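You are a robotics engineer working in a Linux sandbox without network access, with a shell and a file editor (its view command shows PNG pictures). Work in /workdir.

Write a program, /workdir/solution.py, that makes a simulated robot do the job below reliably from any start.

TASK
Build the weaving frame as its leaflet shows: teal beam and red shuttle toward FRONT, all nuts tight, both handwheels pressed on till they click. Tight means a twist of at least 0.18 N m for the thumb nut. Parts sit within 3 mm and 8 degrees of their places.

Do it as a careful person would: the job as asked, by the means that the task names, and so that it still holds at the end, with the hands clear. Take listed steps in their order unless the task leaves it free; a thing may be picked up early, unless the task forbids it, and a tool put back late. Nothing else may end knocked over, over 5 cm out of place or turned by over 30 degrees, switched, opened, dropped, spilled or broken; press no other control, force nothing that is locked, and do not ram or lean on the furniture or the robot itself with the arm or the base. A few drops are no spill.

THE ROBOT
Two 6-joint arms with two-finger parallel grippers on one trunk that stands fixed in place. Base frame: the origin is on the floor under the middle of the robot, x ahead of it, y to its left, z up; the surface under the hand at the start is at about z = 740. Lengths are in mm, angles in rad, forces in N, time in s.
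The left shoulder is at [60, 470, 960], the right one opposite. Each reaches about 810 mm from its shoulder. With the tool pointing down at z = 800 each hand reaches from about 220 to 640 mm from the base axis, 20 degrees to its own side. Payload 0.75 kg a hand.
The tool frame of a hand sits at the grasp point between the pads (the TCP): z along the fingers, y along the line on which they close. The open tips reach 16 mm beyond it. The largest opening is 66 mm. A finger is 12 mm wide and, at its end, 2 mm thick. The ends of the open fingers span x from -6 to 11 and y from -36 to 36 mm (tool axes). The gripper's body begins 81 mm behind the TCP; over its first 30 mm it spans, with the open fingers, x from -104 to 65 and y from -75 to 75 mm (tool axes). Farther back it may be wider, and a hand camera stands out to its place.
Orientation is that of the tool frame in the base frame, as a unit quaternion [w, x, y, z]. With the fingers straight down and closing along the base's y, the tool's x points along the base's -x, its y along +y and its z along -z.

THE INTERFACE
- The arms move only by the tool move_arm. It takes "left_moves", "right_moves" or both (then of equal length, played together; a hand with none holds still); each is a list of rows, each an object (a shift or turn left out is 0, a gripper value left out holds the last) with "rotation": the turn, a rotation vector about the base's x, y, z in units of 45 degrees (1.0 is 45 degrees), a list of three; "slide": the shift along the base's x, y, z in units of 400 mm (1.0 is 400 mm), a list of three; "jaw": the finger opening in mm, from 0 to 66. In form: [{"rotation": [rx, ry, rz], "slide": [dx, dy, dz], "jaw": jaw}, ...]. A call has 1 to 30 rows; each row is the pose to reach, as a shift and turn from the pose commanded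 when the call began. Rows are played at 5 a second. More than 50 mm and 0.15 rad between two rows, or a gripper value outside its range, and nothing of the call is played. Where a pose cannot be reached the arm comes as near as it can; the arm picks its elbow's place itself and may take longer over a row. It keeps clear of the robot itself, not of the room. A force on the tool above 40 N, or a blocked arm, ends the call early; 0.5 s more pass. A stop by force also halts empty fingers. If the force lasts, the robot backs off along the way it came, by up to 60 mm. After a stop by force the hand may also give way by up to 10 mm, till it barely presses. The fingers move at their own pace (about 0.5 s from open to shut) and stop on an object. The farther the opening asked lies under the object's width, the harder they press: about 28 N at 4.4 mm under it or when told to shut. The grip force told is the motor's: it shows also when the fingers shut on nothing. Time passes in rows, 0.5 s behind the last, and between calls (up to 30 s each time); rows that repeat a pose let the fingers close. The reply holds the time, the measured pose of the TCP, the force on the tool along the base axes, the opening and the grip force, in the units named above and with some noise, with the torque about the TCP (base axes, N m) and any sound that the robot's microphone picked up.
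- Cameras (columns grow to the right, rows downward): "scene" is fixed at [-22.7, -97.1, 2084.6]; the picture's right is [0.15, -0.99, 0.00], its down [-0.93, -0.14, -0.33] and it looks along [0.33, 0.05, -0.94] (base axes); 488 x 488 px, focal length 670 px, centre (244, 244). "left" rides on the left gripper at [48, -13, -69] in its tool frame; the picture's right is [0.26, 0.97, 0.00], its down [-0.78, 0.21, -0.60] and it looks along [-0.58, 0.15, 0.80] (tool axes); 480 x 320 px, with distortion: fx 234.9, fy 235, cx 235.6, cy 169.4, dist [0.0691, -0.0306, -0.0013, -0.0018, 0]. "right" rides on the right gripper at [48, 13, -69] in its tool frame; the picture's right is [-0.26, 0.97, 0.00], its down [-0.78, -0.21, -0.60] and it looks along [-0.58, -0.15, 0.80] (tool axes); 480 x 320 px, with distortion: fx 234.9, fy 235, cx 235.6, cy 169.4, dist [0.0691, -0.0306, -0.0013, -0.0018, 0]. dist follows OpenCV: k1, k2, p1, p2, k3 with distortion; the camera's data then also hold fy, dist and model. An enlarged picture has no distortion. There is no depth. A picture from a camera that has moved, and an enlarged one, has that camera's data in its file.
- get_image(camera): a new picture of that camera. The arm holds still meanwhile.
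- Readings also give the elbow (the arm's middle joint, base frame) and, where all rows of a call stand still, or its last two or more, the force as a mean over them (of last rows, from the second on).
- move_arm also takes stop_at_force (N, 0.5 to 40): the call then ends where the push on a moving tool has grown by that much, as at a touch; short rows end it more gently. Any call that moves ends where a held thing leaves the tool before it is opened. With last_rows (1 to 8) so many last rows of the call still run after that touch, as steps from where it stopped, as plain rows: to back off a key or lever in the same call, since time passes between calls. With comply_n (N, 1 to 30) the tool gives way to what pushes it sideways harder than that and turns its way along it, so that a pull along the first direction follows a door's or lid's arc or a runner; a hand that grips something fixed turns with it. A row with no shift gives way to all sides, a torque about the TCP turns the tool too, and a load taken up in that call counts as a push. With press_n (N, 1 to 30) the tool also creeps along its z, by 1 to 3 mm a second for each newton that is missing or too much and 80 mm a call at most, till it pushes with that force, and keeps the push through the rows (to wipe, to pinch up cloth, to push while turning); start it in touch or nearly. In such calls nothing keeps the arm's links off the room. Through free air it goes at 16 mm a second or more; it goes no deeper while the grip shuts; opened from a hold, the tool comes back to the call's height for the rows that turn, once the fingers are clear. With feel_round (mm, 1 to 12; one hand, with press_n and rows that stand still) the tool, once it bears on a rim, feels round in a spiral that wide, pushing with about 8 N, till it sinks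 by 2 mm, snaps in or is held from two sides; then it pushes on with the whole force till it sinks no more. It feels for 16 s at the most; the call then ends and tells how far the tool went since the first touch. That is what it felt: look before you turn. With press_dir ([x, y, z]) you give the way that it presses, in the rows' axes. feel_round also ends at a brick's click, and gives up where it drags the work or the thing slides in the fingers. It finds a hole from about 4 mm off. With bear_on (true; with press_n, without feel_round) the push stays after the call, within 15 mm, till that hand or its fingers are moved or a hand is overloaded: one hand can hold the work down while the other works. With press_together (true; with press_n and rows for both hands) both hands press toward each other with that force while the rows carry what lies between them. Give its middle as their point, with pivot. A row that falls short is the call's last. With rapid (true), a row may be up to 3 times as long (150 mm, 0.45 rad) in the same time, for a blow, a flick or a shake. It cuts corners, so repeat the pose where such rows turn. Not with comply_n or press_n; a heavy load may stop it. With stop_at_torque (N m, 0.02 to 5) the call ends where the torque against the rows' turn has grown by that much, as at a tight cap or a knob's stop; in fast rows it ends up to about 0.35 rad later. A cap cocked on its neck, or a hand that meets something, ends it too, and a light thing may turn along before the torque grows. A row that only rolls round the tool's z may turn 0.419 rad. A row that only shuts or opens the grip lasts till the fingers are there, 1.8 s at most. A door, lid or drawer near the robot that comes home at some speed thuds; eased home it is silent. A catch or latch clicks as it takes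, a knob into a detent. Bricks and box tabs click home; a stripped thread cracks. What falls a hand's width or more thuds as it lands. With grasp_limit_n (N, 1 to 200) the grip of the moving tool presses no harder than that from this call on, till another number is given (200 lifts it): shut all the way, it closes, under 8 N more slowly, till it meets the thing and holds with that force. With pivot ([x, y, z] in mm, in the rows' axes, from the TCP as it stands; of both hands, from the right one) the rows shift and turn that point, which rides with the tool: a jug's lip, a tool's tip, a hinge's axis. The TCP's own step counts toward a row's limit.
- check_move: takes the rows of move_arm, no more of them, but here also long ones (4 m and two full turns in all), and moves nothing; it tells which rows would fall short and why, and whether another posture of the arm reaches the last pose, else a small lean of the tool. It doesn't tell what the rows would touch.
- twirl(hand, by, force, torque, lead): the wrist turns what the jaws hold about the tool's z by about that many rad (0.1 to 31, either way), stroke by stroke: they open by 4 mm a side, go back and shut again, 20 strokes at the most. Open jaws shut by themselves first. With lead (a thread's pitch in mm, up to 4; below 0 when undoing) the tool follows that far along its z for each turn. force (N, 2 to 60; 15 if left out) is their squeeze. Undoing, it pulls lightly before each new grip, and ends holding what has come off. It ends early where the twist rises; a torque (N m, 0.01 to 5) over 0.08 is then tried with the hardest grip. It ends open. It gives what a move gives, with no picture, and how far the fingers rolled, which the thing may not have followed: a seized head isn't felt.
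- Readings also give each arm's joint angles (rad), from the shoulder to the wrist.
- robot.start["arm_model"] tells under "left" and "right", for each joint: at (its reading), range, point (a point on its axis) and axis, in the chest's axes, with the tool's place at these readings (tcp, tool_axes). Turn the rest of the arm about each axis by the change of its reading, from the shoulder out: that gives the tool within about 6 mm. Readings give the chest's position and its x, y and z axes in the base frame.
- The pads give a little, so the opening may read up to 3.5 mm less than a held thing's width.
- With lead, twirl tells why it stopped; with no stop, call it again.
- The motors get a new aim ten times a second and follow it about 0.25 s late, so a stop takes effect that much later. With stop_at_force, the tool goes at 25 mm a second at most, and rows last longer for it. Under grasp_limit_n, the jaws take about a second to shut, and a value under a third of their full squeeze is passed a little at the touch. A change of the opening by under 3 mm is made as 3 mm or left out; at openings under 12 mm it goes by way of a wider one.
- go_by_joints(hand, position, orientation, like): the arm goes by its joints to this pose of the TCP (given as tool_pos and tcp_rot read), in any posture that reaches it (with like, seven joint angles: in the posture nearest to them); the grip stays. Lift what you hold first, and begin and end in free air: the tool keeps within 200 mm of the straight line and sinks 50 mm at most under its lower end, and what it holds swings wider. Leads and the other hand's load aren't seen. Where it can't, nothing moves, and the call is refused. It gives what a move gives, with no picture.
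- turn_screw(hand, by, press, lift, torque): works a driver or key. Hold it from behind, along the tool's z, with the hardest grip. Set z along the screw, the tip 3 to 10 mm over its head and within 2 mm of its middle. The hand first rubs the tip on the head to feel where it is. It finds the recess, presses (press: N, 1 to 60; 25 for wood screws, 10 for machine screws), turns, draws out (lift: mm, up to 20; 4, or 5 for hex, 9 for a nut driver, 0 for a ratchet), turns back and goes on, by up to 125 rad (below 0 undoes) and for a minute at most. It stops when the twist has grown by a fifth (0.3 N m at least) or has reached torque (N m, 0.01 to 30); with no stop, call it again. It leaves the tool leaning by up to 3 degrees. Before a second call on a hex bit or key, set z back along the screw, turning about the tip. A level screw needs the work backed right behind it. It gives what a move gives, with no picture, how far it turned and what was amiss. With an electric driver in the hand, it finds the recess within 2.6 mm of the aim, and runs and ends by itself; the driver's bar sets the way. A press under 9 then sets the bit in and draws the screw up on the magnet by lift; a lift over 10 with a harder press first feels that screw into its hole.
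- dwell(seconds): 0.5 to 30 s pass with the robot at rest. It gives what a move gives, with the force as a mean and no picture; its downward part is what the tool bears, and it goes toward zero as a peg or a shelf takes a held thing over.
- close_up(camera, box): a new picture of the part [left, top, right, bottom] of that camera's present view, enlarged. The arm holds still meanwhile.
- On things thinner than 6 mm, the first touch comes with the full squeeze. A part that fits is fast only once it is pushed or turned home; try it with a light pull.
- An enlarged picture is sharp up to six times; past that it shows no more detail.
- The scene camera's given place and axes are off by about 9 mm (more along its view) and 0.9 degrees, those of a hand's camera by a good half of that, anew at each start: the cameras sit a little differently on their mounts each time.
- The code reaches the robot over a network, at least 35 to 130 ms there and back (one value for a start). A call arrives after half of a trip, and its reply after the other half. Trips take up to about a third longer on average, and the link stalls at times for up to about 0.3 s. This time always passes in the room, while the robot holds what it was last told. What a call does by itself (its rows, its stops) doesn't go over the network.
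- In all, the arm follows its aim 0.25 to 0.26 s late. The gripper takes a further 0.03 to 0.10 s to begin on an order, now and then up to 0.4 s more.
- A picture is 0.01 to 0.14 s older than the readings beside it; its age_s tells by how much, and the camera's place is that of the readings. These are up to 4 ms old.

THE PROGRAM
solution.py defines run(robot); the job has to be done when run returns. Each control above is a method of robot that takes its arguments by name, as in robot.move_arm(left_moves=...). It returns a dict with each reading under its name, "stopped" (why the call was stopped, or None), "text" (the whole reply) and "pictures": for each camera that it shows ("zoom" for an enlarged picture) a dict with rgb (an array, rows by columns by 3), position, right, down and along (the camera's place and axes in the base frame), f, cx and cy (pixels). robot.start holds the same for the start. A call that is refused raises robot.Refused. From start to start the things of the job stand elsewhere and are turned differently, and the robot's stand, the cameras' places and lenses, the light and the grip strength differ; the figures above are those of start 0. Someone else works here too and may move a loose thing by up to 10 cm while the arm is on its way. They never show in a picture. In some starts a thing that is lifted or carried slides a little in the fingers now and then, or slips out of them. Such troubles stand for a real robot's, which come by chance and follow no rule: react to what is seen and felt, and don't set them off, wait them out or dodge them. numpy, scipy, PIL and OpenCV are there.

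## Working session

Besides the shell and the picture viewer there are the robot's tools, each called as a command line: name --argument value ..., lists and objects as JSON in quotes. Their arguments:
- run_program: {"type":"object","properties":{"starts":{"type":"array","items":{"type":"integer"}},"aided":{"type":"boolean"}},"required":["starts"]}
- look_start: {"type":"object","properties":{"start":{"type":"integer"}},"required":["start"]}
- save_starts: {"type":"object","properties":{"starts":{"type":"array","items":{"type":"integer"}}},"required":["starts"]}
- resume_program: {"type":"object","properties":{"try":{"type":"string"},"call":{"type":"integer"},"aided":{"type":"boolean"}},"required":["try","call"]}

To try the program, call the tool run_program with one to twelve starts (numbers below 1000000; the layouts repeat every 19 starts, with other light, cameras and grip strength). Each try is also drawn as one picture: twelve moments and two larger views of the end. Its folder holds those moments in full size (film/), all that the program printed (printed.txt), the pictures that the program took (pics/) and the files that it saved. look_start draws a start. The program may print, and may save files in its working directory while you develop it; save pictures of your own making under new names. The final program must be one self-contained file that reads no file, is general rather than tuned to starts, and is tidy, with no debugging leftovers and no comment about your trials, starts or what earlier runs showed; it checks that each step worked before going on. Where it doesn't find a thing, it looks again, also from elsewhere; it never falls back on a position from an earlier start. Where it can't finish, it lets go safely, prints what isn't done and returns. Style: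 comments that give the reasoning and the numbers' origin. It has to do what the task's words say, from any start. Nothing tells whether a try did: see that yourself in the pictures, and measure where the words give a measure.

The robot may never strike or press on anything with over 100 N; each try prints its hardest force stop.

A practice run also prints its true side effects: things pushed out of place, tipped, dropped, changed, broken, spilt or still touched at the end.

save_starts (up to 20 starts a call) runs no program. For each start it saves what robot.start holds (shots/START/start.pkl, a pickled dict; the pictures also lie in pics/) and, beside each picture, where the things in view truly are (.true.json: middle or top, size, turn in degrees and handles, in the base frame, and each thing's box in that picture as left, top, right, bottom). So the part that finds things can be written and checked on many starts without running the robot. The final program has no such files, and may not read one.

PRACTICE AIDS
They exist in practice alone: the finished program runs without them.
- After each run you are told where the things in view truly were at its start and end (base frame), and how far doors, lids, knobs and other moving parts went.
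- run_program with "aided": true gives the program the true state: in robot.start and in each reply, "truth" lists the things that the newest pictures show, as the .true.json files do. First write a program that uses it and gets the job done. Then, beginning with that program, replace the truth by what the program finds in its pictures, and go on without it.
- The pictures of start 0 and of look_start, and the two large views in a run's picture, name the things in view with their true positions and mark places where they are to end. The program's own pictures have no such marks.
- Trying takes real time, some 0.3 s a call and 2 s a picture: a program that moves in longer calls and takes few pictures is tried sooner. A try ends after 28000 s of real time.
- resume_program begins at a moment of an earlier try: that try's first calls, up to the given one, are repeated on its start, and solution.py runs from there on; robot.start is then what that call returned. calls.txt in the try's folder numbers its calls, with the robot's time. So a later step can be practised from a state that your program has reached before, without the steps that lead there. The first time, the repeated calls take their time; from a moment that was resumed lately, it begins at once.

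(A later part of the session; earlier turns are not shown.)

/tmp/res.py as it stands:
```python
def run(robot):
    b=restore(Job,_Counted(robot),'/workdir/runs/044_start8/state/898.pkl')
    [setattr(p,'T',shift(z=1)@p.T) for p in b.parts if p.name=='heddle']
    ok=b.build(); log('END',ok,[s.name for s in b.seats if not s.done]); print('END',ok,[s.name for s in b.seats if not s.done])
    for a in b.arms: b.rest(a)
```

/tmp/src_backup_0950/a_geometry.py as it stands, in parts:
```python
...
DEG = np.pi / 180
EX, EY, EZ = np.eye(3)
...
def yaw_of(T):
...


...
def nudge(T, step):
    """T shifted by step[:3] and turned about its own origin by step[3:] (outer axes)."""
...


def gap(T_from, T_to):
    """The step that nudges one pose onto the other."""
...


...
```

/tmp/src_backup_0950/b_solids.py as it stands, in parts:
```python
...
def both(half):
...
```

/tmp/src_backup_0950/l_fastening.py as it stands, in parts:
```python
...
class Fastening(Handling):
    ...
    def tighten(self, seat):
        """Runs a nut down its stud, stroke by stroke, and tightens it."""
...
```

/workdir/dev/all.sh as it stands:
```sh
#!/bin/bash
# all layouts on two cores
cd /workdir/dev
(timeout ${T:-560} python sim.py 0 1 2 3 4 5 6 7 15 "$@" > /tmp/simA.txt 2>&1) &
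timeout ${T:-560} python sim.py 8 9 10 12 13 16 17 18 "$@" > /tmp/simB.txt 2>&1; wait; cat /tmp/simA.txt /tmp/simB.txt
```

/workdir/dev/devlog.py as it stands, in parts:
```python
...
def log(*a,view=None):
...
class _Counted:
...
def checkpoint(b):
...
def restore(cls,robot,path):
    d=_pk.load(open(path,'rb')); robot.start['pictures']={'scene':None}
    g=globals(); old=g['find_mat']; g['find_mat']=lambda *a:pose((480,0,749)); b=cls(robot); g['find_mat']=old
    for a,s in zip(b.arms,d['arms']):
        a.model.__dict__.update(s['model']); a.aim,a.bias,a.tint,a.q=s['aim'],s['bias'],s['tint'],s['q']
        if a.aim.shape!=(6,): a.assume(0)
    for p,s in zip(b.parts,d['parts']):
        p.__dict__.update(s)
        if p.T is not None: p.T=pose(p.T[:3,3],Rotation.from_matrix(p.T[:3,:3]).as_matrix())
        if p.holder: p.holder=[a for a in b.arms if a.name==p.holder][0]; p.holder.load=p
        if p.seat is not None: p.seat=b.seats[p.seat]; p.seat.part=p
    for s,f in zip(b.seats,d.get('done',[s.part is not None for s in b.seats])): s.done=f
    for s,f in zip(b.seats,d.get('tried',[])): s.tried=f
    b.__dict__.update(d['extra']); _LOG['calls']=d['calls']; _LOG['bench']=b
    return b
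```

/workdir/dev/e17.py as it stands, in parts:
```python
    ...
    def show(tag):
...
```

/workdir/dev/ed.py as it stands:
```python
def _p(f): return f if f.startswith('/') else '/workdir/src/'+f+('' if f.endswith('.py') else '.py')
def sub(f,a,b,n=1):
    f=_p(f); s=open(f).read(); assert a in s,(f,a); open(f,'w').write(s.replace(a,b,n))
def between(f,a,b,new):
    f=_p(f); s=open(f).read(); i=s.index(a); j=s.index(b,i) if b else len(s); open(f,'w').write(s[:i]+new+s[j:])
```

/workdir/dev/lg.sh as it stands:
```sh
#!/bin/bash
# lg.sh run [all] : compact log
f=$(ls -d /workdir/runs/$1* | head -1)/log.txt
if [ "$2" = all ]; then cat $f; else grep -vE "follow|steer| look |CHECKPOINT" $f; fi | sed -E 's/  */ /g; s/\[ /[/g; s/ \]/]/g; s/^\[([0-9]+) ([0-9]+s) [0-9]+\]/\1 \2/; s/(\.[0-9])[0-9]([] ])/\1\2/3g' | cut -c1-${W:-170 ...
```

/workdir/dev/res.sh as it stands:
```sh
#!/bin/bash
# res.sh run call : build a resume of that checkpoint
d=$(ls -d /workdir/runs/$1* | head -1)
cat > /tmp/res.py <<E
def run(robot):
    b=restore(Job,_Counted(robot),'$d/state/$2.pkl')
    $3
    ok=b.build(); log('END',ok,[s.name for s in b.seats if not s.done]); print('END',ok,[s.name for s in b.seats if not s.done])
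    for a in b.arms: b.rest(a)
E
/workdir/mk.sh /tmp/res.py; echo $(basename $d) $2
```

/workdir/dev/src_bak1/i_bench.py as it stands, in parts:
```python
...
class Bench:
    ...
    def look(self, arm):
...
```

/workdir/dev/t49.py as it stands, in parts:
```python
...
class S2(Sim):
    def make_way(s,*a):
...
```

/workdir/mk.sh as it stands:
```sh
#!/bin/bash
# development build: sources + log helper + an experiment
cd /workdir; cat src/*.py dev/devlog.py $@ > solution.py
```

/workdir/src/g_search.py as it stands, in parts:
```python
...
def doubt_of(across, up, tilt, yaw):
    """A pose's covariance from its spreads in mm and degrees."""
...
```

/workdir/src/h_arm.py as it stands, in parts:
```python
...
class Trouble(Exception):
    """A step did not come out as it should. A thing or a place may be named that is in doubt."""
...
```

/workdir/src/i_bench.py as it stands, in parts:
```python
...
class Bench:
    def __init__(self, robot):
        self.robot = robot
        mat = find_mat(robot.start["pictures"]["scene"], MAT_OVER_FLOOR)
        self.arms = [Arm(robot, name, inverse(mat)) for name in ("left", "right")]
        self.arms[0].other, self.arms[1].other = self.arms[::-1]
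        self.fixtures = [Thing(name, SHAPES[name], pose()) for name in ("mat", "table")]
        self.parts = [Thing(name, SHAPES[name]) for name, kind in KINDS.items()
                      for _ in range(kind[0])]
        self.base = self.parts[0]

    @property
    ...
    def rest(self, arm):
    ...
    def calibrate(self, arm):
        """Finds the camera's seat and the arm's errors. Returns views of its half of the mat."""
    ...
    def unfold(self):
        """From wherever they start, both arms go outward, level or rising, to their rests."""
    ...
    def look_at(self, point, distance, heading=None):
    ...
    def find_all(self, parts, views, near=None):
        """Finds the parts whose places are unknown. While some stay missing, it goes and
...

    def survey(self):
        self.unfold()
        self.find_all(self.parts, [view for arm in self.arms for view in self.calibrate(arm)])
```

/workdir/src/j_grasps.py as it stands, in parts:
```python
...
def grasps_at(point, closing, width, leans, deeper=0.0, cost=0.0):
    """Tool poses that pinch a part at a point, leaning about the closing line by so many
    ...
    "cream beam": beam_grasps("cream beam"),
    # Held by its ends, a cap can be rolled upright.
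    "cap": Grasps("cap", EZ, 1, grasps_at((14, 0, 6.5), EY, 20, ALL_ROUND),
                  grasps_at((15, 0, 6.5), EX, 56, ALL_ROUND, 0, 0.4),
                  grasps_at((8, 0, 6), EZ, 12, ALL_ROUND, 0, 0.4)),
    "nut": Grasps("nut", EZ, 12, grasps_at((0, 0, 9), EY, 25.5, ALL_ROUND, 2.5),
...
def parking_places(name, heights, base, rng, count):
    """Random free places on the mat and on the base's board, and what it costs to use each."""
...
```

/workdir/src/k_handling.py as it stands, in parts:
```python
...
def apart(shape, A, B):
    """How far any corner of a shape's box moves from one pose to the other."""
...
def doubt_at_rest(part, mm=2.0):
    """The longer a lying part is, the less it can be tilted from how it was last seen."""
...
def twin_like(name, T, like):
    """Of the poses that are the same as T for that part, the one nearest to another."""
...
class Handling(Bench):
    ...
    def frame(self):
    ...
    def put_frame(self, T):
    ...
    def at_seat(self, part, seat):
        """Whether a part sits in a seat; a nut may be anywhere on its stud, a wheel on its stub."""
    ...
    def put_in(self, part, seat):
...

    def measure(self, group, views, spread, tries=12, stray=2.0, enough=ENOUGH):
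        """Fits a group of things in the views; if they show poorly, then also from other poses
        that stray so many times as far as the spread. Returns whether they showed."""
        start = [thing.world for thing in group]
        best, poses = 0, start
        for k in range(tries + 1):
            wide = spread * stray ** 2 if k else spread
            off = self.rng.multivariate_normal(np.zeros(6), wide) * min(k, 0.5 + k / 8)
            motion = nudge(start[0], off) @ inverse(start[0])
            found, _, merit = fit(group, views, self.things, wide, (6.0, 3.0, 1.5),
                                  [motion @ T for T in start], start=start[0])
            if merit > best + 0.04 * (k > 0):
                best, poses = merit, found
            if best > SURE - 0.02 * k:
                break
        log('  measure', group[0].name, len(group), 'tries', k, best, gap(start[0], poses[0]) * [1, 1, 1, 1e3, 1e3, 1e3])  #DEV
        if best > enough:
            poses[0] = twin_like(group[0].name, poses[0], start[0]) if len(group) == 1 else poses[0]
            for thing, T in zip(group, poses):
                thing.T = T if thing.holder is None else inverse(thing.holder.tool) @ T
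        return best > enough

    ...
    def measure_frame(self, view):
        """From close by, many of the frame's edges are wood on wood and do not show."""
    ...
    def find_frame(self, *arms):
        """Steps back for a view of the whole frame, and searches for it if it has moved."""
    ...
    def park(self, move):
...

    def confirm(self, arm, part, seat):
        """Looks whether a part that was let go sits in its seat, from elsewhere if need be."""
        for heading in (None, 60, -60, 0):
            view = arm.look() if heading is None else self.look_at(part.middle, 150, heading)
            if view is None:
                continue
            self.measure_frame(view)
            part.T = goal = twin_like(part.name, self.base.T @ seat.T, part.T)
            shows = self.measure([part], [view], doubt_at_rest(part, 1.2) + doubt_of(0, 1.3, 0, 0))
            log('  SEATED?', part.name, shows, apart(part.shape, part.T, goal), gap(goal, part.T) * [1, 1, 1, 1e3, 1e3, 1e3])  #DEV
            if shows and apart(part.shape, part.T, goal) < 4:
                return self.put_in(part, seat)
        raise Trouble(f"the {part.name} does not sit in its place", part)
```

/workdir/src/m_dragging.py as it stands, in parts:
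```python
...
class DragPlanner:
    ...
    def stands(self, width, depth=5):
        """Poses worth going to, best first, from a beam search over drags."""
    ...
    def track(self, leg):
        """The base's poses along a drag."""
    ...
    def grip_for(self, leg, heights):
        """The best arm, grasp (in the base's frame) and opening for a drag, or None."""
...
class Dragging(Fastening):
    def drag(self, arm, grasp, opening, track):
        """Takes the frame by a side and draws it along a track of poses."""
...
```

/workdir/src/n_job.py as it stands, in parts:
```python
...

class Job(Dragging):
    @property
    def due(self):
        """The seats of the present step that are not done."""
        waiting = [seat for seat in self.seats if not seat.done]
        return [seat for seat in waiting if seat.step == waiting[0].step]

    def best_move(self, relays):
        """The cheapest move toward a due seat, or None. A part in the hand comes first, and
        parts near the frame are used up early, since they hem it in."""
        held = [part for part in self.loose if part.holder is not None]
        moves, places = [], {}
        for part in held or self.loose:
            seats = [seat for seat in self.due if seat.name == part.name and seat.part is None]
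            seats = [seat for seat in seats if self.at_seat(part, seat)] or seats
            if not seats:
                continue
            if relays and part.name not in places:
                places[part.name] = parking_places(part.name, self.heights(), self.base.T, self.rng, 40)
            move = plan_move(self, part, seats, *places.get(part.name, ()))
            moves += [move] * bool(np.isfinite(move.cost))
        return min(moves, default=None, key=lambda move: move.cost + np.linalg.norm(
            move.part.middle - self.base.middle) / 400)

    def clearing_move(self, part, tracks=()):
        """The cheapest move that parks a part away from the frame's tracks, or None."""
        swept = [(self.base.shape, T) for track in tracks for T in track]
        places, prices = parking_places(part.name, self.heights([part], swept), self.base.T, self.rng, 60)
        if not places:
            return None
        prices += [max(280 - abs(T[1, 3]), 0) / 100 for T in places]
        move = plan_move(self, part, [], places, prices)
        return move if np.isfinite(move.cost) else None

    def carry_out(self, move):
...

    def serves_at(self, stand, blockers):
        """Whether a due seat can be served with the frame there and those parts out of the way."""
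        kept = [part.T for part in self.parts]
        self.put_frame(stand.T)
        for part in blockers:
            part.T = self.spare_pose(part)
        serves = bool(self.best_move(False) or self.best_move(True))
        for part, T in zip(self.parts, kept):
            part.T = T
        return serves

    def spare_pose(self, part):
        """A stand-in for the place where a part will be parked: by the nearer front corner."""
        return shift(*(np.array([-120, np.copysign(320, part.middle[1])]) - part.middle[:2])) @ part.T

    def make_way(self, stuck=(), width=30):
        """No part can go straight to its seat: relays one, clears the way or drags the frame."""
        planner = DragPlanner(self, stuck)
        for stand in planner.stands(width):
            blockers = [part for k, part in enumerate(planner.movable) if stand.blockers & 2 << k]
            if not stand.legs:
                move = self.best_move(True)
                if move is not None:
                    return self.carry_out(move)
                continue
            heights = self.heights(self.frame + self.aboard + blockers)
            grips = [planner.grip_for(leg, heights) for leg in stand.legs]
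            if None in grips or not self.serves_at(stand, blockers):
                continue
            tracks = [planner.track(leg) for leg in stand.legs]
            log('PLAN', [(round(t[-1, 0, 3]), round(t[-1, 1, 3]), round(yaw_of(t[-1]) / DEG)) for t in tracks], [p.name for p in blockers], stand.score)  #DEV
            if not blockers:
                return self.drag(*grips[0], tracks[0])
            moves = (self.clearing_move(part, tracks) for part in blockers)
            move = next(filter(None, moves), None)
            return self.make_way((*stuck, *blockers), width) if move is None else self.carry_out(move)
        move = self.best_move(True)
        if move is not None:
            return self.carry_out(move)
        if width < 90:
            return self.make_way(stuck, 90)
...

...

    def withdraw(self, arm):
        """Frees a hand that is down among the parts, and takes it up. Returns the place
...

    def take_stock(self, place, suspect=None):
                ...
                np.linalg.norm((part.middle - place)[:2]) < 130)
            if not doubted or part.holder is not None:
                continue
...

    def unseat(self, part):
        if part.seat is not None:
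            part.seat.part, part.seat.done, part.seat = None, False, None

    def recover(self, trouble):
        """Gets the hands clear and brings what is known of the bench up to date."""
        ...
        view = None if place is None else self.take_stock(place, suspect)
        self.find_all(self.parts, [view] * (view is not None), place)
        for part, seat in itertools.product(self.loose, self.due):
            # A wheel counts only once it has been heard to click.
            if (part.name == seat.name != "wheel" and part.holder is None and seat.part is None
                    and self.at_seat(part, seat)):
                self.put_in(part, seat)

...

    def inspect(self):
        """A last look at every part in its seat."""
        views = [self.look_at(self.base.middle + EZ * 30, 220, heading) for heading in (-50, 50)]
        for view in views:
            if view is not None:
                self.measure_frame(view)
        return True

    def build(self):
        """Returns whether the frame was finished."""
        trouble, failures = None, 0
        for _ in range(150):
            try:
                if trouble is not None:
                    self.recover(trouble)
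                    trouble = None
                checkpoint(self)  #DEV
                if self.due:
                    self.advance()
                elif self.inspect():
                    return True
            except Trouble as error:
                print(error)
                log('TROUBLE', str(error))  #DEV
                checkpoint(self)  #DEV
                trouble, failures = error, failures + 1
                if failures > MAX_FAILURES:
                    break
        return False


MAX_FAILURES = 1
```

```bash
cd /workdir/dev; cat > /tmp/e4.py <<'EOF'
from ed import *
sub('j_grasps','''    # Held by its ends, a cap can be rolled upright.
''','''    # Held by its ends, a cap can be rolled upright; from its back, only if it is taken high.
''')
sub('j_grasps','''                  grasps_at((8, 0, 6), EZ''','''                  grasps_at((15, 0, 3.5), EX, 56, (-142, -135, -128, 128, 135, 142), 0, 0.4),
                  grasps_at((8, 0, 6), EZ''')
EOF
PYTHONPATH=. python /tmp/e4.py; (SEED=0,1 timeout 500 python sim.py 10 18 > /tmp/simA.txt &) ; SEED=0,1 timeout 500 python sim.py 17 5 15 ; cat /tmp/simA.txt
```

```text
17 0 OK drags 4 parks 9 22s side:l2.2 nut:r2.2>park[-119, -291, 0] DRAG:l(46,46,-29) side:l2.4 cream:r2.3 teal :r2.3 cap:l2.2 cap:l2.2 DRAG:r(-33,25,-57) cap:l5.3>park[-59, 33, 22] cap:r2.2 cap:l17.1>park[-133, 337, 10] DRAG:r(-39,15,-65) cap:l12.4>park[-8, 252, 10] cap:l21.8>park[82, 248, 12] cap:l13.1>park[-119, 297, 10] cap:l10.2>park[30, 202, 6] cap:l4.3>park[-24, 4, 22] cap:r2.2 nut:r3.0 nut:r2.9 nut:l3.1 nut:l4.8>park[-38, 12, 16] nut:r2.3 wheel:r5.2 DRAG:r(-31,-8,-65) wheel:r6.0 heddl:r2.2 shutt:r2.9 shed :r3.4
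17 1 OK drags 3 parks 6 16s side:l2.2 nut:r2.2>park[-118, -286, 0] DRAG:l(51,48,-30) side:l2.4 cream:r2.3 teal :r2.4 cap:l2.2 cap:l2.2 DRAG:r(-38,35,-66) cap:l5.7>park[-58, 33, 22] cap:r2.3 cap:l17.4>park[39, 201, 10] cap:l12.4>park[-96, 299, 10] cap:l8.6>park[55, 245, 6] cap:l3.8 nut:r2.8 nut:l3.1 nut:r3.6 nut:l4.8>park[-17, 23, 16] nut:r2.3 wheel:r5.9 DRAG:l(-31,11,-62) wheel:r6.6 heddl:r2.2 shed :r2.9 shutt:r2.9
5 0 OK drags 5 parks 10 33s side:l2.2 side:l4.7 teal :r2.2 cream:r5.9 cap:l2.3 cap:l2.9 cap:l3.5 nut:l2.2>park[-137, 328, 0] nut:l2.2>park[-89, 310, 0] DRAG:l(-32,14,32) nut:l2.5>park[101, 251, 0] DRAG:l(-61,103,65) DRAG:l(-53,60,81) DRAG:l(-99,-8,89) cap:l10.7>park[36, 206, 10] cap:l6.8>park[-70, 205, 6] cap:l2.2 nut:l2.4 nut:l2.4 nut:l4.5>park[-106, -32, 16] nut:r2.3 nut:l4.5>park[-114, -17, 16] nut:r2.3 wheel:r3.7 DRAG:l(-61,23,108) wheel:r15.9>park[-124, -324, 8] wheel:r11.1>park[-77, 24, 24] wheel:l8.5>park[-79, 215, 8] wheel:l5.3 heddl:r2.8 shutt:r3.4 shed :r5.5
5 1 OK drags 6 parks 4 15s side:l2.2 side:l4.7 teal :r2.2 cream:r5.9 cap:l2.3 cap:l2.9 cap:l3.5 nut:l2.2>park[-125, 323, 0] nut:l2.6>park[-55, 240, 0] DRAG:l(-8,47,25) DRAG:l(-58,56,65) DRAG:l(-78,-14,84) cap:l11.2>park[125, 164, 10] cap:l7.1>park[77, 92, 6] cap:l2.4 nut:l2.3 nut:l2.4 DRAG:l(-6,39,49) nut:l2.4 DRAG:r(-60,66,11) nut:l2.4 wheel:r2.7 wheel:r2.7 heddl:r3.0 shutt:r4.6 DRAG:l(-55,12,-11) shed :r4.6
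15 0 OK drags 9 parks 4 27s side:l2.2 side:l4.1 teal :r2.5 nut:l2.2>park[-99, 306, 0] nut:l2.5>park[9, 251, 0] nut:l2.5>park[92, 247, 0] DRAG:l(-25,12,-30) cream:r2.8 cap:l2.2 cap:l2.5 cap:l2.8 DRAG:l(-56,98,-52) DRAG:l(-42,118,-47) DRAG:l(-51,110,-55) DRAG:l(-61,108,-61) DRAG:l(-54,125,-55) DRAG:l(-40,122,-45) DRAG:l(-54,121,-52) cap:l11.9>park[-139, 24, 10] cap:l6.0 nut:l2.4 nut:l2.4 nut:l2.4 nut:l2.5 wheel:r3.1 wheel:r4.7 DRAG:l(-25,-1,-37) heddl:r5.3 shed :r5.5 shutt:r5.7
15 1 OK drags 5 parks 5 22s side:l2.2 side:l4.1 teal :r2.5 nut:l2.2>park[-97, 310, 0] nut:l2.2>park[-140, 315, 0] nut:l2.5>park[84, 248, 0] DRAG:l(-25,20,-30) cream:r3.3 cap:l2.2 cap:l2.5 cap:l2.8 DRAG:l(-53,112,-57) DRAG:l(-64,107,-66) DRAG:l(-52,124,-52) cap:l13.4>park[96, 175, 10] cap:l9.5>park[-121, 40, 10] cap:l5.9 nut:l2.4 nut:l2.4 nut:l2.4 nut:l2.7 wheel:r3.2 wheel:r4.9 DRAG:l(-12,-14,-36) heddl:r5.3 shutt:r5.3 shed :r5.4
10 0 OK drags 4 parks 6 21s side:l2.4 nut:r2.2>park[-142, -283, 0] nut:l2.2>park[-96, 301, 0] DRAG:l(-53,69,-12) side:l2.5 teal :r2.2 cream:r2.2 cap:l2.2 cap:l2.3 cap:l7.0 DRAG:l(-66,77,-1) DRAG:l(-6,11,-43) DRAG:r(-75,48,-72) cap:l17.0>park[-29, 216, 10] cap:l12.4>park[50, 178, 10] cap:l8.1>park[77, 73, 6] cap:r3.1 nut:l2.2 nut:l2.3 nut:r2.6 nut:l4.5>park[-84, 41, 16] nut:r2.3 wheel:r3.9 wheel:r4.4 heddl:r2.2 shed :r2.9 shutt:r3.4
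10 1 OK drags 4 parks 6 18s side:l2.4 nut:r2.2>park[-128, -335, 0] nut:l2.2>park[-140, 315, 0] DRAG:l(-55,64,-10) side:l2.6 teal :r2.2 cream:r2.2 cap:l2.2 cap:l2.3 cap:l7.0 DRAG:l(-73,79,-2) DRAG:l(-23,9,-42) DRAG:r(-65,37,-78) cap:l17.0>park[67, 134, 10] cap:l11.6>park[74, 210, 10] cap:l7.9>park[-45, 217, 6] cap:l3.3 nut:l2.2 nut:l2.3 nut:r2.6 nut:l4.5>park[-66, 37, 16] nut:r2.3 wheel:r4.6 wheel:r4.7 heddl:r2.2 shutt:r3.4 shed :r3.5
18 0 OK drags 1 parks 3 7s side:r2.2 side:l2.6 teal :r2.2 cream:r2.2 cap:l2.3 cap:l5.0 nut:r2.2>park[-119, -291, 0] DRAG:r(-37,19,-33) cap:l2.8 cap:l5.7>park[-77, 230, 6] cap:r2.2 nut:r2.9 nut:r2.9 nut:r3.3 nut:l4.7>park[-82, 186, 0] nut:r2.5 wheel:r3.8 wheel:r4.9 heddl:r2.2 shutt:r2.9 shed :r3.5
18 1 OK drags 1 parks 3 7s side:r2.2 side:l2.6 teal :r2.2 cream:r2.2 cap:l2.3 cap:l5.0 nut:r2.2>park[-119, -312, 0] DRAG:r(-32,21,-34) cap:l2.5 cap:l5.6>park[-43, 222, 6] cap:r2.2 nut:r2.9 nut:r2.9 nut:r3.4 nut:l5.3>park[-30, 1, 16] nut:r2.3 wheel:r3.8 wheel:r4.9 heddl:r2.2 shutt:r3.4 shed :r3.5
```

```bash
cd /workdir/dev; cat > /tmp/e5.py <<'EOF'
from ed import *
sub('n_job','''class Job(Dragging):
''','''MAX_FAILURES = 14


class Job(Dragging):
    def __init__(self, robot):
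        super().__init__(robot)
        self.failures = 0
        self.settled = False  # whether the frame stands where it is to stand for the next part

    def places_for(self, part, heights, count):
        """Parking places. They stay the same from plan to plan, so that a relay keeps to its way."""
        return parking_places(part.name, heights, self.base.T, np.random.default_rng(self.failures), count)

''')
sub('n_job','parking_places(part.name, self.heights(), self.base.T, self.rng, 40)','self.places_for(part, self.heights(), 50)')
sub('n_job','parking_places(part.name, self.heights([part], swept), self.base.T, self.rng, 60)','self.places_for(part, self.heights([part], swept), 60)')
between('n_job','    def serves_at(self','    def spare_pose(','''    def serves_at(self, T, blockers):
        """Whether a due seat can be served with the frame there and those parts out of the way."""
        kept = [part.T for part in self.parts]
        self.put_frame(T)
        for part in blockers:
            part.T = self.spare_pose(part)
        serves = bool(self.best_move(False) or self.best_move(True))
        for part, T in zip(self.parts, kept):
            part.T = T
        return serves

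''')
between('n_job','    def make_way(self','    def withdraw(self','''    def make_way(self, stuck=(), thorough=False):
        """No part can go straight to its seat: relays one, clears the way or drags the frame."""
        planner, relay = DragPlanner(self, stuck), self.best_move(True)
        # A drag ends some 4 mm and 2 degrees off its plan.
        errors = [np.zeros(6)] if thorough else [np.r_[4, 0, 0, 0, 0, yaw] for yaw in both(2 * DEG)]
        for stand in planner.stands(90 if thorough else 30):
            blockers = [part for k, part in enumerate(planner.movable) if stand.blockers & 2 << k]
            if not stand.legs:
                if relay is not None:
                    break
                continue
            heights = self.heights(self.frame + self.aboard + blockers)
            grips = [planner.grip_for(leg, heights) for leg in stand.legs]
            if None in grips or not all(self.serves_at(nudge(stand.T, error), blockers) for error in errors):
                continue
            tracks = [planner.track(leg) for leg in stand.legs]
            log('PLAN', [(round(t[-1, 0, 3]), round(t[-1, 1, 3]), round(yaw_of(t[-1]) / DEG)) for t in tracks], [p.name for p in blockers], stand.score)  #DEV
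            if not blockers:
                self.settled = len(tracks) == 1
                return self.drag(*grips[0], tracks[0])
            move = next(filter(None, (self.clearing_move(part, tracks) for part in blockers)), None)
            return self.make_way((*stuck, *blockers), thorough) if move is None else self.carry_out(move)
        if relay is not None:
            self.settled = True
            return self.carry_out(relay)
        if not thorough:
            return self.make_way(stuck, True)
        raise Trouble(f"no way to bring the {self.due[0].name} to its place")

    def advance(self):
        for seat in self.due:
            if seat.part is not None:
                return self.tighten(seat)
        move = self.best_move(False) or self.settled and self.best_move(True)
        self.settled = bool(move) and move.seat is None
        return self.carry_out(move) if move else self.make_way()

''')
between('n_job','    def inspect(self):',None,'''    def inspect(self):
        """A last look at every part in its seat, from nearer by where it does not show."""
        self.find_frame()
        views = [self.look_at(self.base.middle + EZ * 30, 220, heading) for heading in (-50, 50)]
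        views = [view for view in views if view is not None]
        for seat in self.seats:
            if not self.sits(seat.part, seat, views):
                self.confirm(None, seat.part, seat)

    def build(self):
        """Returns whether the frame was finished."""
        trouble = None
        for _ in range(150):
            try:
                if trouble is not None:
                    self.recover(trouble)
                    trouble = None
                checkpoint(self)  #DEV
                if not self.due:
                    self.inspect()
                    return True
                self.advance()
            except Trouble as error:
                print(f"Trouble: {error}.")
                log('TROUBLE', str(error))  #DEV
                checkpoint(self)  #DEV
                trouble, self.failures = error, self.failures + 1
                if self.failures > MAX_FAILURES:
                    break
        return False

    def stand_down(self):
        """Sets down whatever the hands hold, and takes them away from the work."""
        for arm in sorted(self.arms, key=lambda arm: arm.load is not None):
            for step in (self.withdraw, self.put_down, self.rest):
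                try:
                    step(arm)
                except Trouble as error:
                    print(f"Trouble: {error}.")

    def put_down(self, arm):
        if arm.load is not None:
            move = self.clearing_move(arm.load)
            if move is None:
                raise Trouble(f"there is no place to set the {arm.load.name} down")
            self.park(move)


def run(robot):
    job = Job(robot)
    job = Job(_Counted(robot)); _LOG['bench'] = job  #DEV
    finished = False
    try:
        job.survey()
        finished = job.build()
    except Trouble as error:
        print(f"Trouble: {error}.")
    job.stand_down()
    undone = [seat.name for seat in job.seats if not seat.done]
    log('END', finished, undone)  #DEV
    print("The weaving frame is built." if finished else f"Not done: {', '.join(undone) or 'the last check'}.")
''')
between('k_handling','    def confirm(self',None,'''    def sits(self, part, seat, views):
        """Whether these views show a part in a seat."""
        part.T = goal = twin_like(part.name, self.base.T @ seat.T, part.T)
        shows = self.measure([part], views, doubt_at_rest(part, 1.2) + doubt_of(0, 1.3, 0, 0))
        log('  SEATED?', part.name, shows, apart(part.shape, part.T, goal), gap(goal, part.T) * [1, 1, 1, 1e3, 1e3, 1e3])  #DEV
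        if not (shows and apart(part.shape, part.T, goal) < 4):
            return False
        part.T = goal
        return True

    def confirm(self, arm, part, seat):
        """Looks whether a part that was let go sits in its seat: from where an arm is, if one
        is given, and from elsewhere if need be."""
        for heading in (None,) * (arm is not None) + (60, -60, 0):
            view = arm.look() if heading is None else self.look_at(part.middle, 150, heading)
            if view is not None:
                self.measure_frame(view)
                if self.sits(part, seat, [view]):
                    return None if part.seat else self.put_in(part, seat)
        self.unseat(part)
        raise Trouble(f"the {part.name} does not sit in its place", part)
''')
sub('k_handling','''    def measure(self, group''','''    def unseat(self, part):
        if part.seat is not None:
            part.seat.part, part.seat.done, part.seat = None, False, None

    def measure(self, group''')
between('n_job','    def unseat(self, part):','    def recover(','')
sub('n_job','''        self.find_all(self.parts, [view] * (view is not None), place)
''','''        self.find_all(self.parts, [view] * (view is not None), place)
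        for part in self.frame[1:]:
            if not self.at_seat(part, part.seat):
                self.unseat(part)
''')
EOF
PYTHONPATH=. python /tmp/e5.py; sed -i 's/^    def survey(self):/    def survey(self):/' ../src/i_bench.py; SEED=0,1 ./all.sh q
```

```text
0 0 OK drags 5 parks 3 19s 
0 1 OK drags 4 parks 3 14s 
1 0 OK drags 3 parks 5 12s 
1 1 OK drags 3 parks 5 11s 
2 0 OK drags 2 parks 3 8s 
2 1 OK drags 2 parks 3 8s 
3 0 OK drags 6 parks 3 15s 
3 1 OK drags 6 parks 4 19s 
4 0 OK drags 1 parks 4 7s 
4 1 OK drags 1 parks 4 7s 
5 0 OK drags 6 parks 4 18s 
5 1 OK drags 6 parks 4 18s 
6 0 OK drags 3 parks 6 14s 
6 1 OK drags 3 parks 6 14s 
7 0 OK drags 4 parks 2 14s 
7 1 OK drags 3 parks 2 13s 
15 0 OK drags 3 parks 6 17s 
15 1 OK drags 3 parks 6 18s 
8 0 OK drags 1 parks 3 6s 
8 1 OK drags 1 parks 3 6s 
9 0 OK drags 1 parks 4 12s 
9 1 OK drags 1 parks 4 11s 
10 0 OK drags 3 parks 6 12s 
10 1 OK drags 2 parks 6 9s 
12 0 OK drags 3 parks 2 10s 
12 1 OK drags 3 parks 3 11s 
13 0 OK drags 4 parks 8 20s 
13 1 OK drags 4 parks 8 23s 
16 0 OK drags 2 parks 2 9s 
16 1 OK drags 2 parks 2 9s 
17 0 OK drags 2 parks 6 12s 
17 1 OK drags 3 parks 6 14s 
18 0 OK drags 1 parks 3 8s 
18 1 OK drags 1 parks 3 8s 
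```

```bash
cd /workdir/dev; cat > /tmp/e6.py <<'EOF'
from ed import *
sub('n_job','if not doubted or part.holder is not None:','if not doubted or part.holder is not None or part.T is None:')
sub('n_job','''                if trouble is not None:
                    self.recover(trouble)
                    trouble = None
''','''                if not self.surveyed:
                    self.survey()
                elif trouble is not None:
                    self.recover(trouble)
                trouble = None
''')
sub('n_job','''    finished = False
    try:
        job.survey()
        finished = job.build()
    except Trouble as error:
        print(f"Trouble: {error}.")
''','''    job.unfold()
    finished = job.build()
''')
sub('i_bench','''        self.unfold()
        self.find_all(self.parts, [view for arm in self.arms for view in self.calibrate(arm)])''','''        self.find_all(self.parts, [view for arm in self.arms for view in self.calibrate(arm)])
        self.surveyed = True''')
sub('i_bench','''        self.base = self.parts[0]
''','''        self.base, self.surveyed = self.parts[0], False
''')
sub('/workdir/dev/devlog.py',"b.__dict__.update(d['extra']);","b.surveyed=True; b.__dict__.update(d['extra']);")
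sub('/workdir/dev/res.sh','    for a in b.arms: b.rest(a)','    b.stand_down()')
EOF
PYTHONPATH=. python /tmp/e6.py; cd ..; dev/res.sh 044 898
```

```text
044_start8 898
```

resume_program --try "044_start8" --call 898

```text
start 8: the program ran to its end; ended at 1596 s after 158 calls; force stops 1, the hardest at 40 N; side effects: none; picture: runs/046_start8/film.png
truly, at the start (base frame, mm): frame base middle [415.0, 20.0, 790.0], turned -90.0 degrees; frame side middle [420.0, 175.0, 771.0], turned -91.0 degrees; frame side middle [420.0, 237.0, 771.0], turned -89.0 degrees; teal cloth beam middle [407.0, -232.0, 771.0], turned 0.0 degrees; cream warp beam middle [473.0, -232.0, 771.0], turned 0.0 degrees; bearing cap middle [320.0, 298.0, 760.0], turned -103.0 degrees; bearing cap middle [505.0, 404.0, 750.0], turned 76.0 degrees; bearing cap middle [397.0, 361.0, 760.0], turned 168.0 degrees; bearing cap middle [523.0, 290.0, 759.0], turned -51.0 degrees; heddle middle [528.0, -225.0, 796.0], turned -90.0 degrees; shed stick middle [352.0, -225.0, 773.0], turned -90.0 degrees; red stick shuttle middle [305.0, -225.0, 773.0], turned -90.0 degrees; handwheel middle [246.0, -130.0, 772.0], turned -161.0 degrees; handwheel middle [246.0, -200.0, 772.0], turned -161.0 degrees; thumb nut middle [255.0, 290.0, 757.0], turned -90.0 degrees; thumb nut middle [255.0, 228.0, 757.0], turned -90.0 degrees
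truly, at the end (base frame, mm): frame base middle [331.0, 27.0, 790.0], turned -102.0 degrees; frame side middle [316.0, -42.0, 787.0], turned -102.0 degrees; frame side middle [346.0, 95.0, 787.0], turned -102.0 degrees; teal cloth beam middle [265.0, 34.0, 796.0], turned -12.0 degrees; cream warp beam middle [394.0, 6.0, 796.0], turned 168.0 degrees; bearing cap middle [238.0, -25.0, 813.0], turned 78.0 degrees; bearing cap middle [394.0, -60.0, 813.0], turned -99.0 degrees; bearing cap middle [268.0, 111.0, 813.0], turned 77.0 degrees; bearing cap middle [424.0, 78.0, 813.0], turned -102.0 degrees; heddle middle [331.0, 27.0, 816.0], turned -103.0 degrees; shed stick middle [351.0, -218.0, 785.0], turned 90.0 degrees; red stick shuttle middle [305.0, -225.0, 773.0], turned -90.0 degrees; handwheel middle [376.0, -76.0, 796.0], turned 167.0 degrees; handwheel middle [247.0, -48.0, 796.0], turned 167.0 degrees; thumb nut middle [409.0, -62.0, 830.0], turned -22.0 degrees; thumb nut middle [438.0, 75.0, 830.0], turned 8.0 degrees
Trouble: the shed stick does not show in the hand.
Trouble: the right arm was held up on its way.
Trouble: the right arm was held up on its way.
Trouble: a move was refused: row 1 steps farther than a row can; nothing moved.
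Trouble: the right arm was held up on its way.
Trouble: the right arm was held up on its way.
Trouble: the right arm was held up on its way.
Trouble: a move was refused: row 1 steps farther than a row can; nothing moved.
Trouble: the right arm was held up on its way.
Trouble: the right arm was held up on its way.
Trouble: the right arm was held up on its way.
Trouble: a move was refused: row 1 steps farther than a row can; nothing moved.
Trouble: no free way for the right arm.
Trouble: no free way for the right arm.
Trouble: no free way for the right arm.
END False ['shuttle', 'shed stick']
```

```bash
cd /workdir; W=190 dev/lg.sh 046 all | head -120
```

```text
898 0s CHECKPOINT 898
898 0s MOVE shed stick right 3.39 to [30. 0.] lean [0. -0.26 -0.9]
900 1331s follow left 36 [1.65 -1.08 -1.0 2.7 0.2 -9.8] [-0.3 0.1 -1.6]
901 1333s follow right 10 [-1.92 -1.91 -2.8 -9.7 2.0 -3.2] [3.4 1.5 -1.2]
902 1333s #1 look right True [0. 0.3 0.6 -0.9 -2.6 -1.4] 6
902 1333s measure shed stick 1 tries 2 0.72 [0.4 0.47 -0.0 0.7 102.9 1.2]
902 1333s odd 88.9
903 1335s follow right 6 [0.29 2.01 0.4 1.5 3.3 -0.7] [0.0 0.7 2.7]
903 1335s steer [-0.09 2.03 -3.5 1.5 3.3 -0.7] [-1.7 -4.8 -1. 6.4 -2.4 -6.] [0.0 0.7 2.7]
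904 1336s steer [-0.28 0.16 -4.9 -8.7 3.4 6.3] [-1.7 -2.3 -5.3 -0.3 3.7 -5.8] [0.4 -0.1 2.1]
905 1337s steer [0.38 0.38 -1.4 -8.5 1.1 1.2] [-1.5 -2.7 -7.1 -1.2 4.5 -3.9] [0.2 1.4 2.3]
906 1338s steer [0.84 0.72 0.8 -6.1 -2.1 0.8] [-1.5 -5.6 -6.7 1.3 2.2 -7.1] [0.4 0.9 1.1]
907 1339s reached [-1.06 -0.86 0.8]
908 1340s gripped 4.8 6
909 1341s follow right 5 [0.95 0.8 -1.05 2.3 -2.2 7.2] [-0.2 -0.0 -3.7]
910 1341s #2 look right True [-0.3 -0.2 0.2 -0.1 -1.7 0.9] 2
910 1341s measure shed stick 1 tries 0 0.82 [0.09 -0.0 -0.3 -1.4 -4.2 1.7]
911 1345s follow right 15 [1.45 1.94 1.6 -2.0 -1.9 -3.7] [0.3 1. 1.6]
911 1345s watch 8 [2.15] [[-0.64 0.3 -0.6]]
913 1353s follow left 34 [-1.88 0.37 0.3 -2.7 1.4 4.8] [0.1 -1. 2.4]
914 1353s #3 look left True [-0. 0.1 -0.1 0.2 0.9 0.6] 1
915 1353s #4 look right True [0.4 0.4 -0.1 -0.7 2.2 0.] 1
915 1353s measure base 16 tries 0 0.88 [0.04 0.0 0.0 0.2 0.0 -2.8]
915 1353s measure base 16 tries 0 0.65 [0.59 -0.4 0.0 0. 0.1 0.8]
915 1353s measure shed stick 1 tries 0 0.79 [-0.7 0.34 0.4 18.1 45.7 3.6]
915 1353s peck 0 height 36.29 True [3.92 1.1 -36.2 -14.5 -50.1 -11.7]
916 1356s follow right 5 [-0.52 0.36 3.2 9.6 -5.1 3.1] [-1.1 -2.2 0.1]
916 1356s steer [-0.38 0.67 -2. 9.6 -5.1 3.1] [4.2 -7.0 -1. -1.9 -2.4 4.8] [-1.1 -2.2 0.1]
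917 1357s steer [-0.81 -0.06 -2. 7.7 -3. 2.8] [3.9 -5.8 -0.3 1.3 -1.3 1.3] [0.1 -0.6 1.1]
918 1358s steer [0.22 0.21 -2. 10.4 -8.3 2.6] [3.8 -8.1 -0.8 0.2 -1.1 -0.1] [-1.8 -2.2 0.3]
919 1359s steer [-0.39 -0.48 -2. 6.1 -5.9 3.7] [4.1 -4.3 -2.2 -0.3 1.5 -2.5] [0.8 0.7 1.4]
920 1360s steer [-0.69 -1.21 -1.4 3.9 -3.4 2.5] [3.6 -3.1 -2.8 0.3 7.0 -4.3] [0.7 0.5 2.5]
921 1360s steer [0.6 -0.88 -1.87 7.1 -6.2 -7.1] [3.2 -3.2 -3.2 -3.5 7.7 4.8] [0.0 0.8 0.9]
922 1361s steer [-0.07 -0.01 -1.9 11.6 -1.3 -5.5] [2.2 -1.8 -5.7 1.2 10.2 5.7] [0.7 1.6 1.9]
923 1362s lowered 14.8 of 15.5 owed 2.27 [1.12 -0.4 -14.8 13.8 -3.7 -6.6] [-0.2 -0.8 1.3]
924 1362s #5 look left True [0.1 0.2 -0.1 0.3 0.9 -0.] 0
925 1362s #6 look right True [0.4 0.4 -0.2 -0.9 1.9 -0.3] 1
925 1362s measure base 16 tries 0 0.88 [-0.48 0.4 0.0 0.1 0.0 -2.8]
925 1362s measure base 16 tries 0 0.67 [0.38 -0.6 -0.0 0.0 0.3 0.9]
925 1362s measure shed stick 1 tries 6 0.65 [-0.1 -0.36 -0.1 2.3 5.4 6.5]
925 1362s peck 1 height 14.48 False [0.97 -0.5 -14.4 12.6 -8.9 -15.8]
925 1362s steer [0.97 -0.54 -1.8 12.6 -8.9 -15.8] [0.2 -4.5 -1.7 1.0 6. 9.3] [-0.2 -0.8 1.3]
926 1364s steer [1.66 0.71 -1.1 16.4 -15.8 -0.6] [0.3 -5.8 -4.7 -2.7 4.6 6.5] [-1.7 -2.4 0.5]
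927 1365s steer [0.88 0.32 -2. 15.9 -12.4 0.0] [0.0 -7.7 -5.3 -3.1 5.4 6.2] [-0.7 -0.5 0.4]
928 1366s lowered 7.07 of 7.0 owed 0 [1.25 1.3 -7.0 22.2 -13.6 -1.4] [-2.5 -3.3 0.2]
929 1366s #7 look left True [0.1 0. -0.1 0.5 0.8 -0.] 0
930 1366s #8 look right True [0.1 0.4 -0. -0.9 1.5 -0.6] 1
930 1366s measure base 16 tries 0 0.84 [-0.42 0.6 -0.0 0.1 -0.0 -0.2]
930 1366s measure base 16 tries 0 0.68 [0.5 -0.5 -0.03 0.0 0.1 -0.2]
930 1366s measure shed stick 1 tries 12 0.48 [-0.11 -0.5 -0.1 0.1 0.9 0.8]
930 1366s TROUBLE the shed stick does not show in the hand
930 1366s CHECKPOINT 930
932 1370s follow right 5 [-1.01 -1.4 0.25 -4.4 1.5 3.4] [-0.2 -0.2 -2.5]
934 1377s follow right 28 [-0.44 -2.23 -3.4 0.7 -8.8 -6.2] [1.3 1.4 2.2]
936 1385s follow left 32 [1.18 -0.19 0.4 -8.4 -3.6 -4.3] [-2.9 4.9 -0.8]
937 1385s #9 look left True [-0.2 -0.3 -0. 0.9 -0.2 0.4] 1
937 1385s frame 0.68 [0.47 0.5 -1.0 4.8 -4.2 2.4]
937 1385s measure base 16 tries 0 0.7 [-0.3 -0.14 -0.1 0.17 0.2 -2.3]
938 1385s #10 look right True [1.1 -0.2 -0. 2.5 1.8 0.5] 3
938 1385s measure shed stick 1 tries 5 0.65 [-0.18 0.7 -0.0 31.6 8.0 0.1]
938 1385s CHECKPOINT 938
938 1385s MOVE shed stick right 3.8 to [30. 0.] lean [0. -0.26 -0.97]
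939 1392s >> None right hand out of reach, approached as far as the arm can: row 26 (row 26: the arm would meet the other arm; short by 10.0 mm and 0.035 rad)
939 1392s follow right 28 [-23.06 40.55 -32.7 30.5 42.4 -74.6] [-2.2 -22.3 8.9]
939 1392s travel [-0.07 -0.1 0.07 -0.0 0.0 -0.1]
939 1392s TROUBLE the right arm was held up on its way
939 1392s CHECKPOINT 939
944 1402s follow right 26 [12.7 -8.17 -3.01 9.3 -6.2 -16.8] [1.2 1.8 1.1]
944 1402s travel [0.09 -0.01 -0.0 -0.0 0.0 0.0]
944 1402s TROUBLE the right arm was held up on its way
944 1402s CHECKPOINT 944
947 1405s follow left 3 [-1.13 0.72 -2.0 8.9 8.2 -2.9] [2.1 -4.2 0.0]
948 1405s #11 look left True [-0. -0.1 0.2 1.1 0.8 0.9] 1
948 1405s frame 0.7 [0.1 0.36 -0.23 5.5 -1.0 0.8]
948 1405s measure base 16 tries 0 0.69 [-0.15 -0.0 -0.0 -0.0 0.2 -3.5]
948 1405s CHECKPOINT 948
948 1405s MOVE shed stick right 4.3 to [30. 0.] lean [0. -0.26 -0.97]
949 1412s follow right 28 [-35.54 20.06 -27.7 -24.6 36.1 42.0] [-5.5 -29.8 19.3]
949 1412s watch 6 [2.19] [[-0.66 0.3 -0.6]]
949 1412s TROUBLE a move was refused: row 1 steps farther than a row can; nothing moved
949 1412s CHECKPOINT 949
954 1417s >> None left hand out of reach, approached as far as the arm can: row 3 (row 3: the arm would meet the other arm; short by 13.0 mm and 0.035 rad)
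958 1426s follow right 28 [9.19 -10.17 -2.2 7.4 -8.7 -17.7] [1.5 2.5 1.6]
959 1427s follow left 3 [12.35 5.51 -2.6 15.9 -1.5 30.4] [-2.6 6.2 -1.7]
960 1427s #12 look left True [-0.3 -0.2 0.1 -0.8 -0.6 -0.2] 1
960 1427s frame 0.7 [0.45 0.16 -0.7 10.9 -3.8 7.4]
960 1427s measure base 16 tries 0 0.7 [-0.6 -0.65 -0.12 0.2 -0.0 -2.3]
960 1427s CHECKPOINT 960
960 1427s MOVE shed stick right 4.8 to [30. 0.] lean [0. -0.26 -0.97]
961 1433s >> None right hand out of reach, approached as far as the arm can: row 24 (row 24: the arm would meet the other arm; short by 10.0 mm and 0.035 rad)
961 1433s follow right 28 [-6.91 59.62 -58.7 56.4 67.0 -230.9] [-2.5 -20.2 9.0]
961 1433s travel [-0.07 -0.21 0.1 -0.0 0.0 -0.2]
961 1433s TROUBLE the right arm was held up on its way
961 1433s CHECKPOINT 961
965 1442s follow right 24 [3.31 -1.92 -5.9 -5.0 -4.3 -2.2] [1.6 1.8 1.2]
966 1443s follow left 3 [0.38 -0.91 1.2 0.2 -1.8 0.6] [-3.0 6.2 -0.9]
967 1443s #13 look left True [-0.1 -0.3 0.4 0.7 0.7 1.] 2
967 1443s frame 0.7 [0.51 0.33 -0.6 4.1 -1.4 0.1]
967 1443s measure base 16 tries 0 0.69 [-0.37 0.1 -0.0 0.0 0.2 -4.3]
967 1443s CHECKPOINT 967
967 1443s MOVE shed stick right 5.3 to [30. 0.] lean [0. -0.26 -0.97]
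968 1450s >> None right hand out of reach, approached as far as the arm can: row 27 (row 27: the arm would meet the other arm; short by 11.0 mm and 0.035 rad)
968 1450s follow right 28 [-25.83 30.57 -35.7 -0.2 37.7 -27.7] [-7.4 -27.1 16.9]
968 1450s travel [-0.07 -0.09 0.0 -0.0 0.0 -0.0]
968 1450s TROUBLE the right arm was held up on its way
968 1450s CHECKPOINT 968
973 1460s follow right 27 [10.85 -7.44 -2.0 -0.5 -4.4 -19.9] [1.2 2. 1.4]
974 1461s follow left 3 [1.04 1.96 2.9 2.4 -0.9 4.0] [0.7 -1.2 -0.9]
975 1461s #14 look left True [0.1 -0.2 0.1 1.8 1.2 1.9] 3
975 1461s frame 0.74 [0.42 0.0 -0.7 7.4 -2.3 5.5]
975 1461s measure base 16 tries 0 0.66 [-0.39 -0.0 -0.0 0.0 0.2 -4.7]
975 1461s CHECKPOINT 975
975 1461s MOVE shed stick right 5.8 to [30. 0.] lean [0. -0.26 -0.97]
976 1468s >> 'stopped in row 28 (right hand): the force on the tool passed its limit at 40 N (the readings are from after the stop) (hand on the other arm); the commanded pose is now the mea
976 1468s follow right 28 [-36.94 24.09 -33.7 -30.9 29.5 40.8] [4.1 2.1 2.6]
976 1468s travel [-0.08 -0.06 -0.0 0. 0.0 -0.0]
976 1468s TROUBLE the right arm was held up on its way
976 1468s CHECKPOINT 976
986 1483s follow right 28 [-1.08 -2.95 0.9 -1.2 0.8 4.3] [1.9 2. 2.1]
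987 1484s follow left 6 [-1.05 -1.18 3.5 -11.5 -7.0 -3.1] [-0.5 0.8 -2.]
```

```bash
cd /workdir; W=170 dev/lg.sh 046 all | tail -32; cd dev; python v.py 046 7 8 s=2
```

```text
1015 1540s TROUBLE the right arm was held up on its way
1015 1540s CHECKPOINT 1015
1018 1544s follow left 3 [1.73 2.76 2.4 1.5 0.5 7.1] [0.7 -2.2 -2.2]
1019 1544s #18 look left True [-0.2 -0. -1.1 3.3 1.8 0.4] 17
1019 1544s frame 0.67 [0.29 0.2 -0.6 8.5 -2.7 5.1]
1019 1544s measure base 16 tries 0 0.66 [-0.36 -0.1 -0.0 0.0 0.1 -5.0]
1019 1544s CHECKPOINT 1019
1019 1544s MOVE shed stick right 7.8 to [30. 0.] lean [0. -0.26 -0.97]
1020 1551s follow right 28 [-39.35 23.63 -28.1 -22.4 33.2 46.6] [-5.7 -30.6 19.2]
1020 1551s watch 6 [2.2] [[-0.67 0.33 -0.6]]
1020 1551s TROUBLE a move was refused: row 1 steps farther than a row can; nothing moved
1020 1551s CHECKPOINT 1020
1027 1557s >> None left hand out of reach, approached as far as the arm can: row 2 (row 2: the arm would meet the other arm; short by 8.0 mm and 0.017 rad)
1030 1560s TROUBLE no free way for the right arm
1030 1560s CHECKPOINT 1030
1034 1565s TROUBLE no free way for the right arm
1034 1565s CHECKPOINT 1034
1038 1571s TROUBLE no free way for the right arm
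1038 1571s CHECKPOINT 1038
1038 1571s END False ['shuttle', 'shed stick']
1040 1578s follow left 13 [-1.72 1.33 0.2 -3.0 6.6 6.6] [1.2 -1.6 1.2]
1046 1585s follow right 12 [-3.65 -2.6 -0.58 -4.6 -1.5 -7.5] [0.2 -1.8 3.7]
1047 1585s #19 look right True [-0.3 0.1 0.2 -0.1 -0.2 1.5] 2
1047 1585s measure shed stick 1 tries 12 0.51 [-2.75 -0.7 1.4 -71.5 89.3 -80.6]
1047 1585s odd 79.37
1048 1587s follow right 7 [0.42 -0.35 0.8 -1.2 1.4 16.9] [2.2 0.7 2.0]
1048 1587s steer [0.25 -0.37 -2.5 -1.2 1.4 16.9] [-4.3 -4.5 -1. 7.5 -2.4 -6.] [2.2 0.7 2.0]
1049 1588s lowered 1.0 of 0.5 owed 0 [-0.27 0.3 -1. 0.5 5.5 9.38] [0.9 0.2 4.4]
1051 1591s follow right 6 [1.2 -1.22 2.05 1.4 -3.9 -11.5] [0.4 -1.0 -3.]
1052 1591s #20 look right True [-0.2 -0. 0.1 -0.1 -0.6 0.7] 1
1052 1591s measure shed stick 1 tries 7 0.69 [-0.54 6.1 -2.8 -8.7 -129.8 13.7]
1053 1596s follow right 18 [1.97 2.53 3.1 9.0 -3.4 -0.9] [0.6 0.8 -0.8]
```

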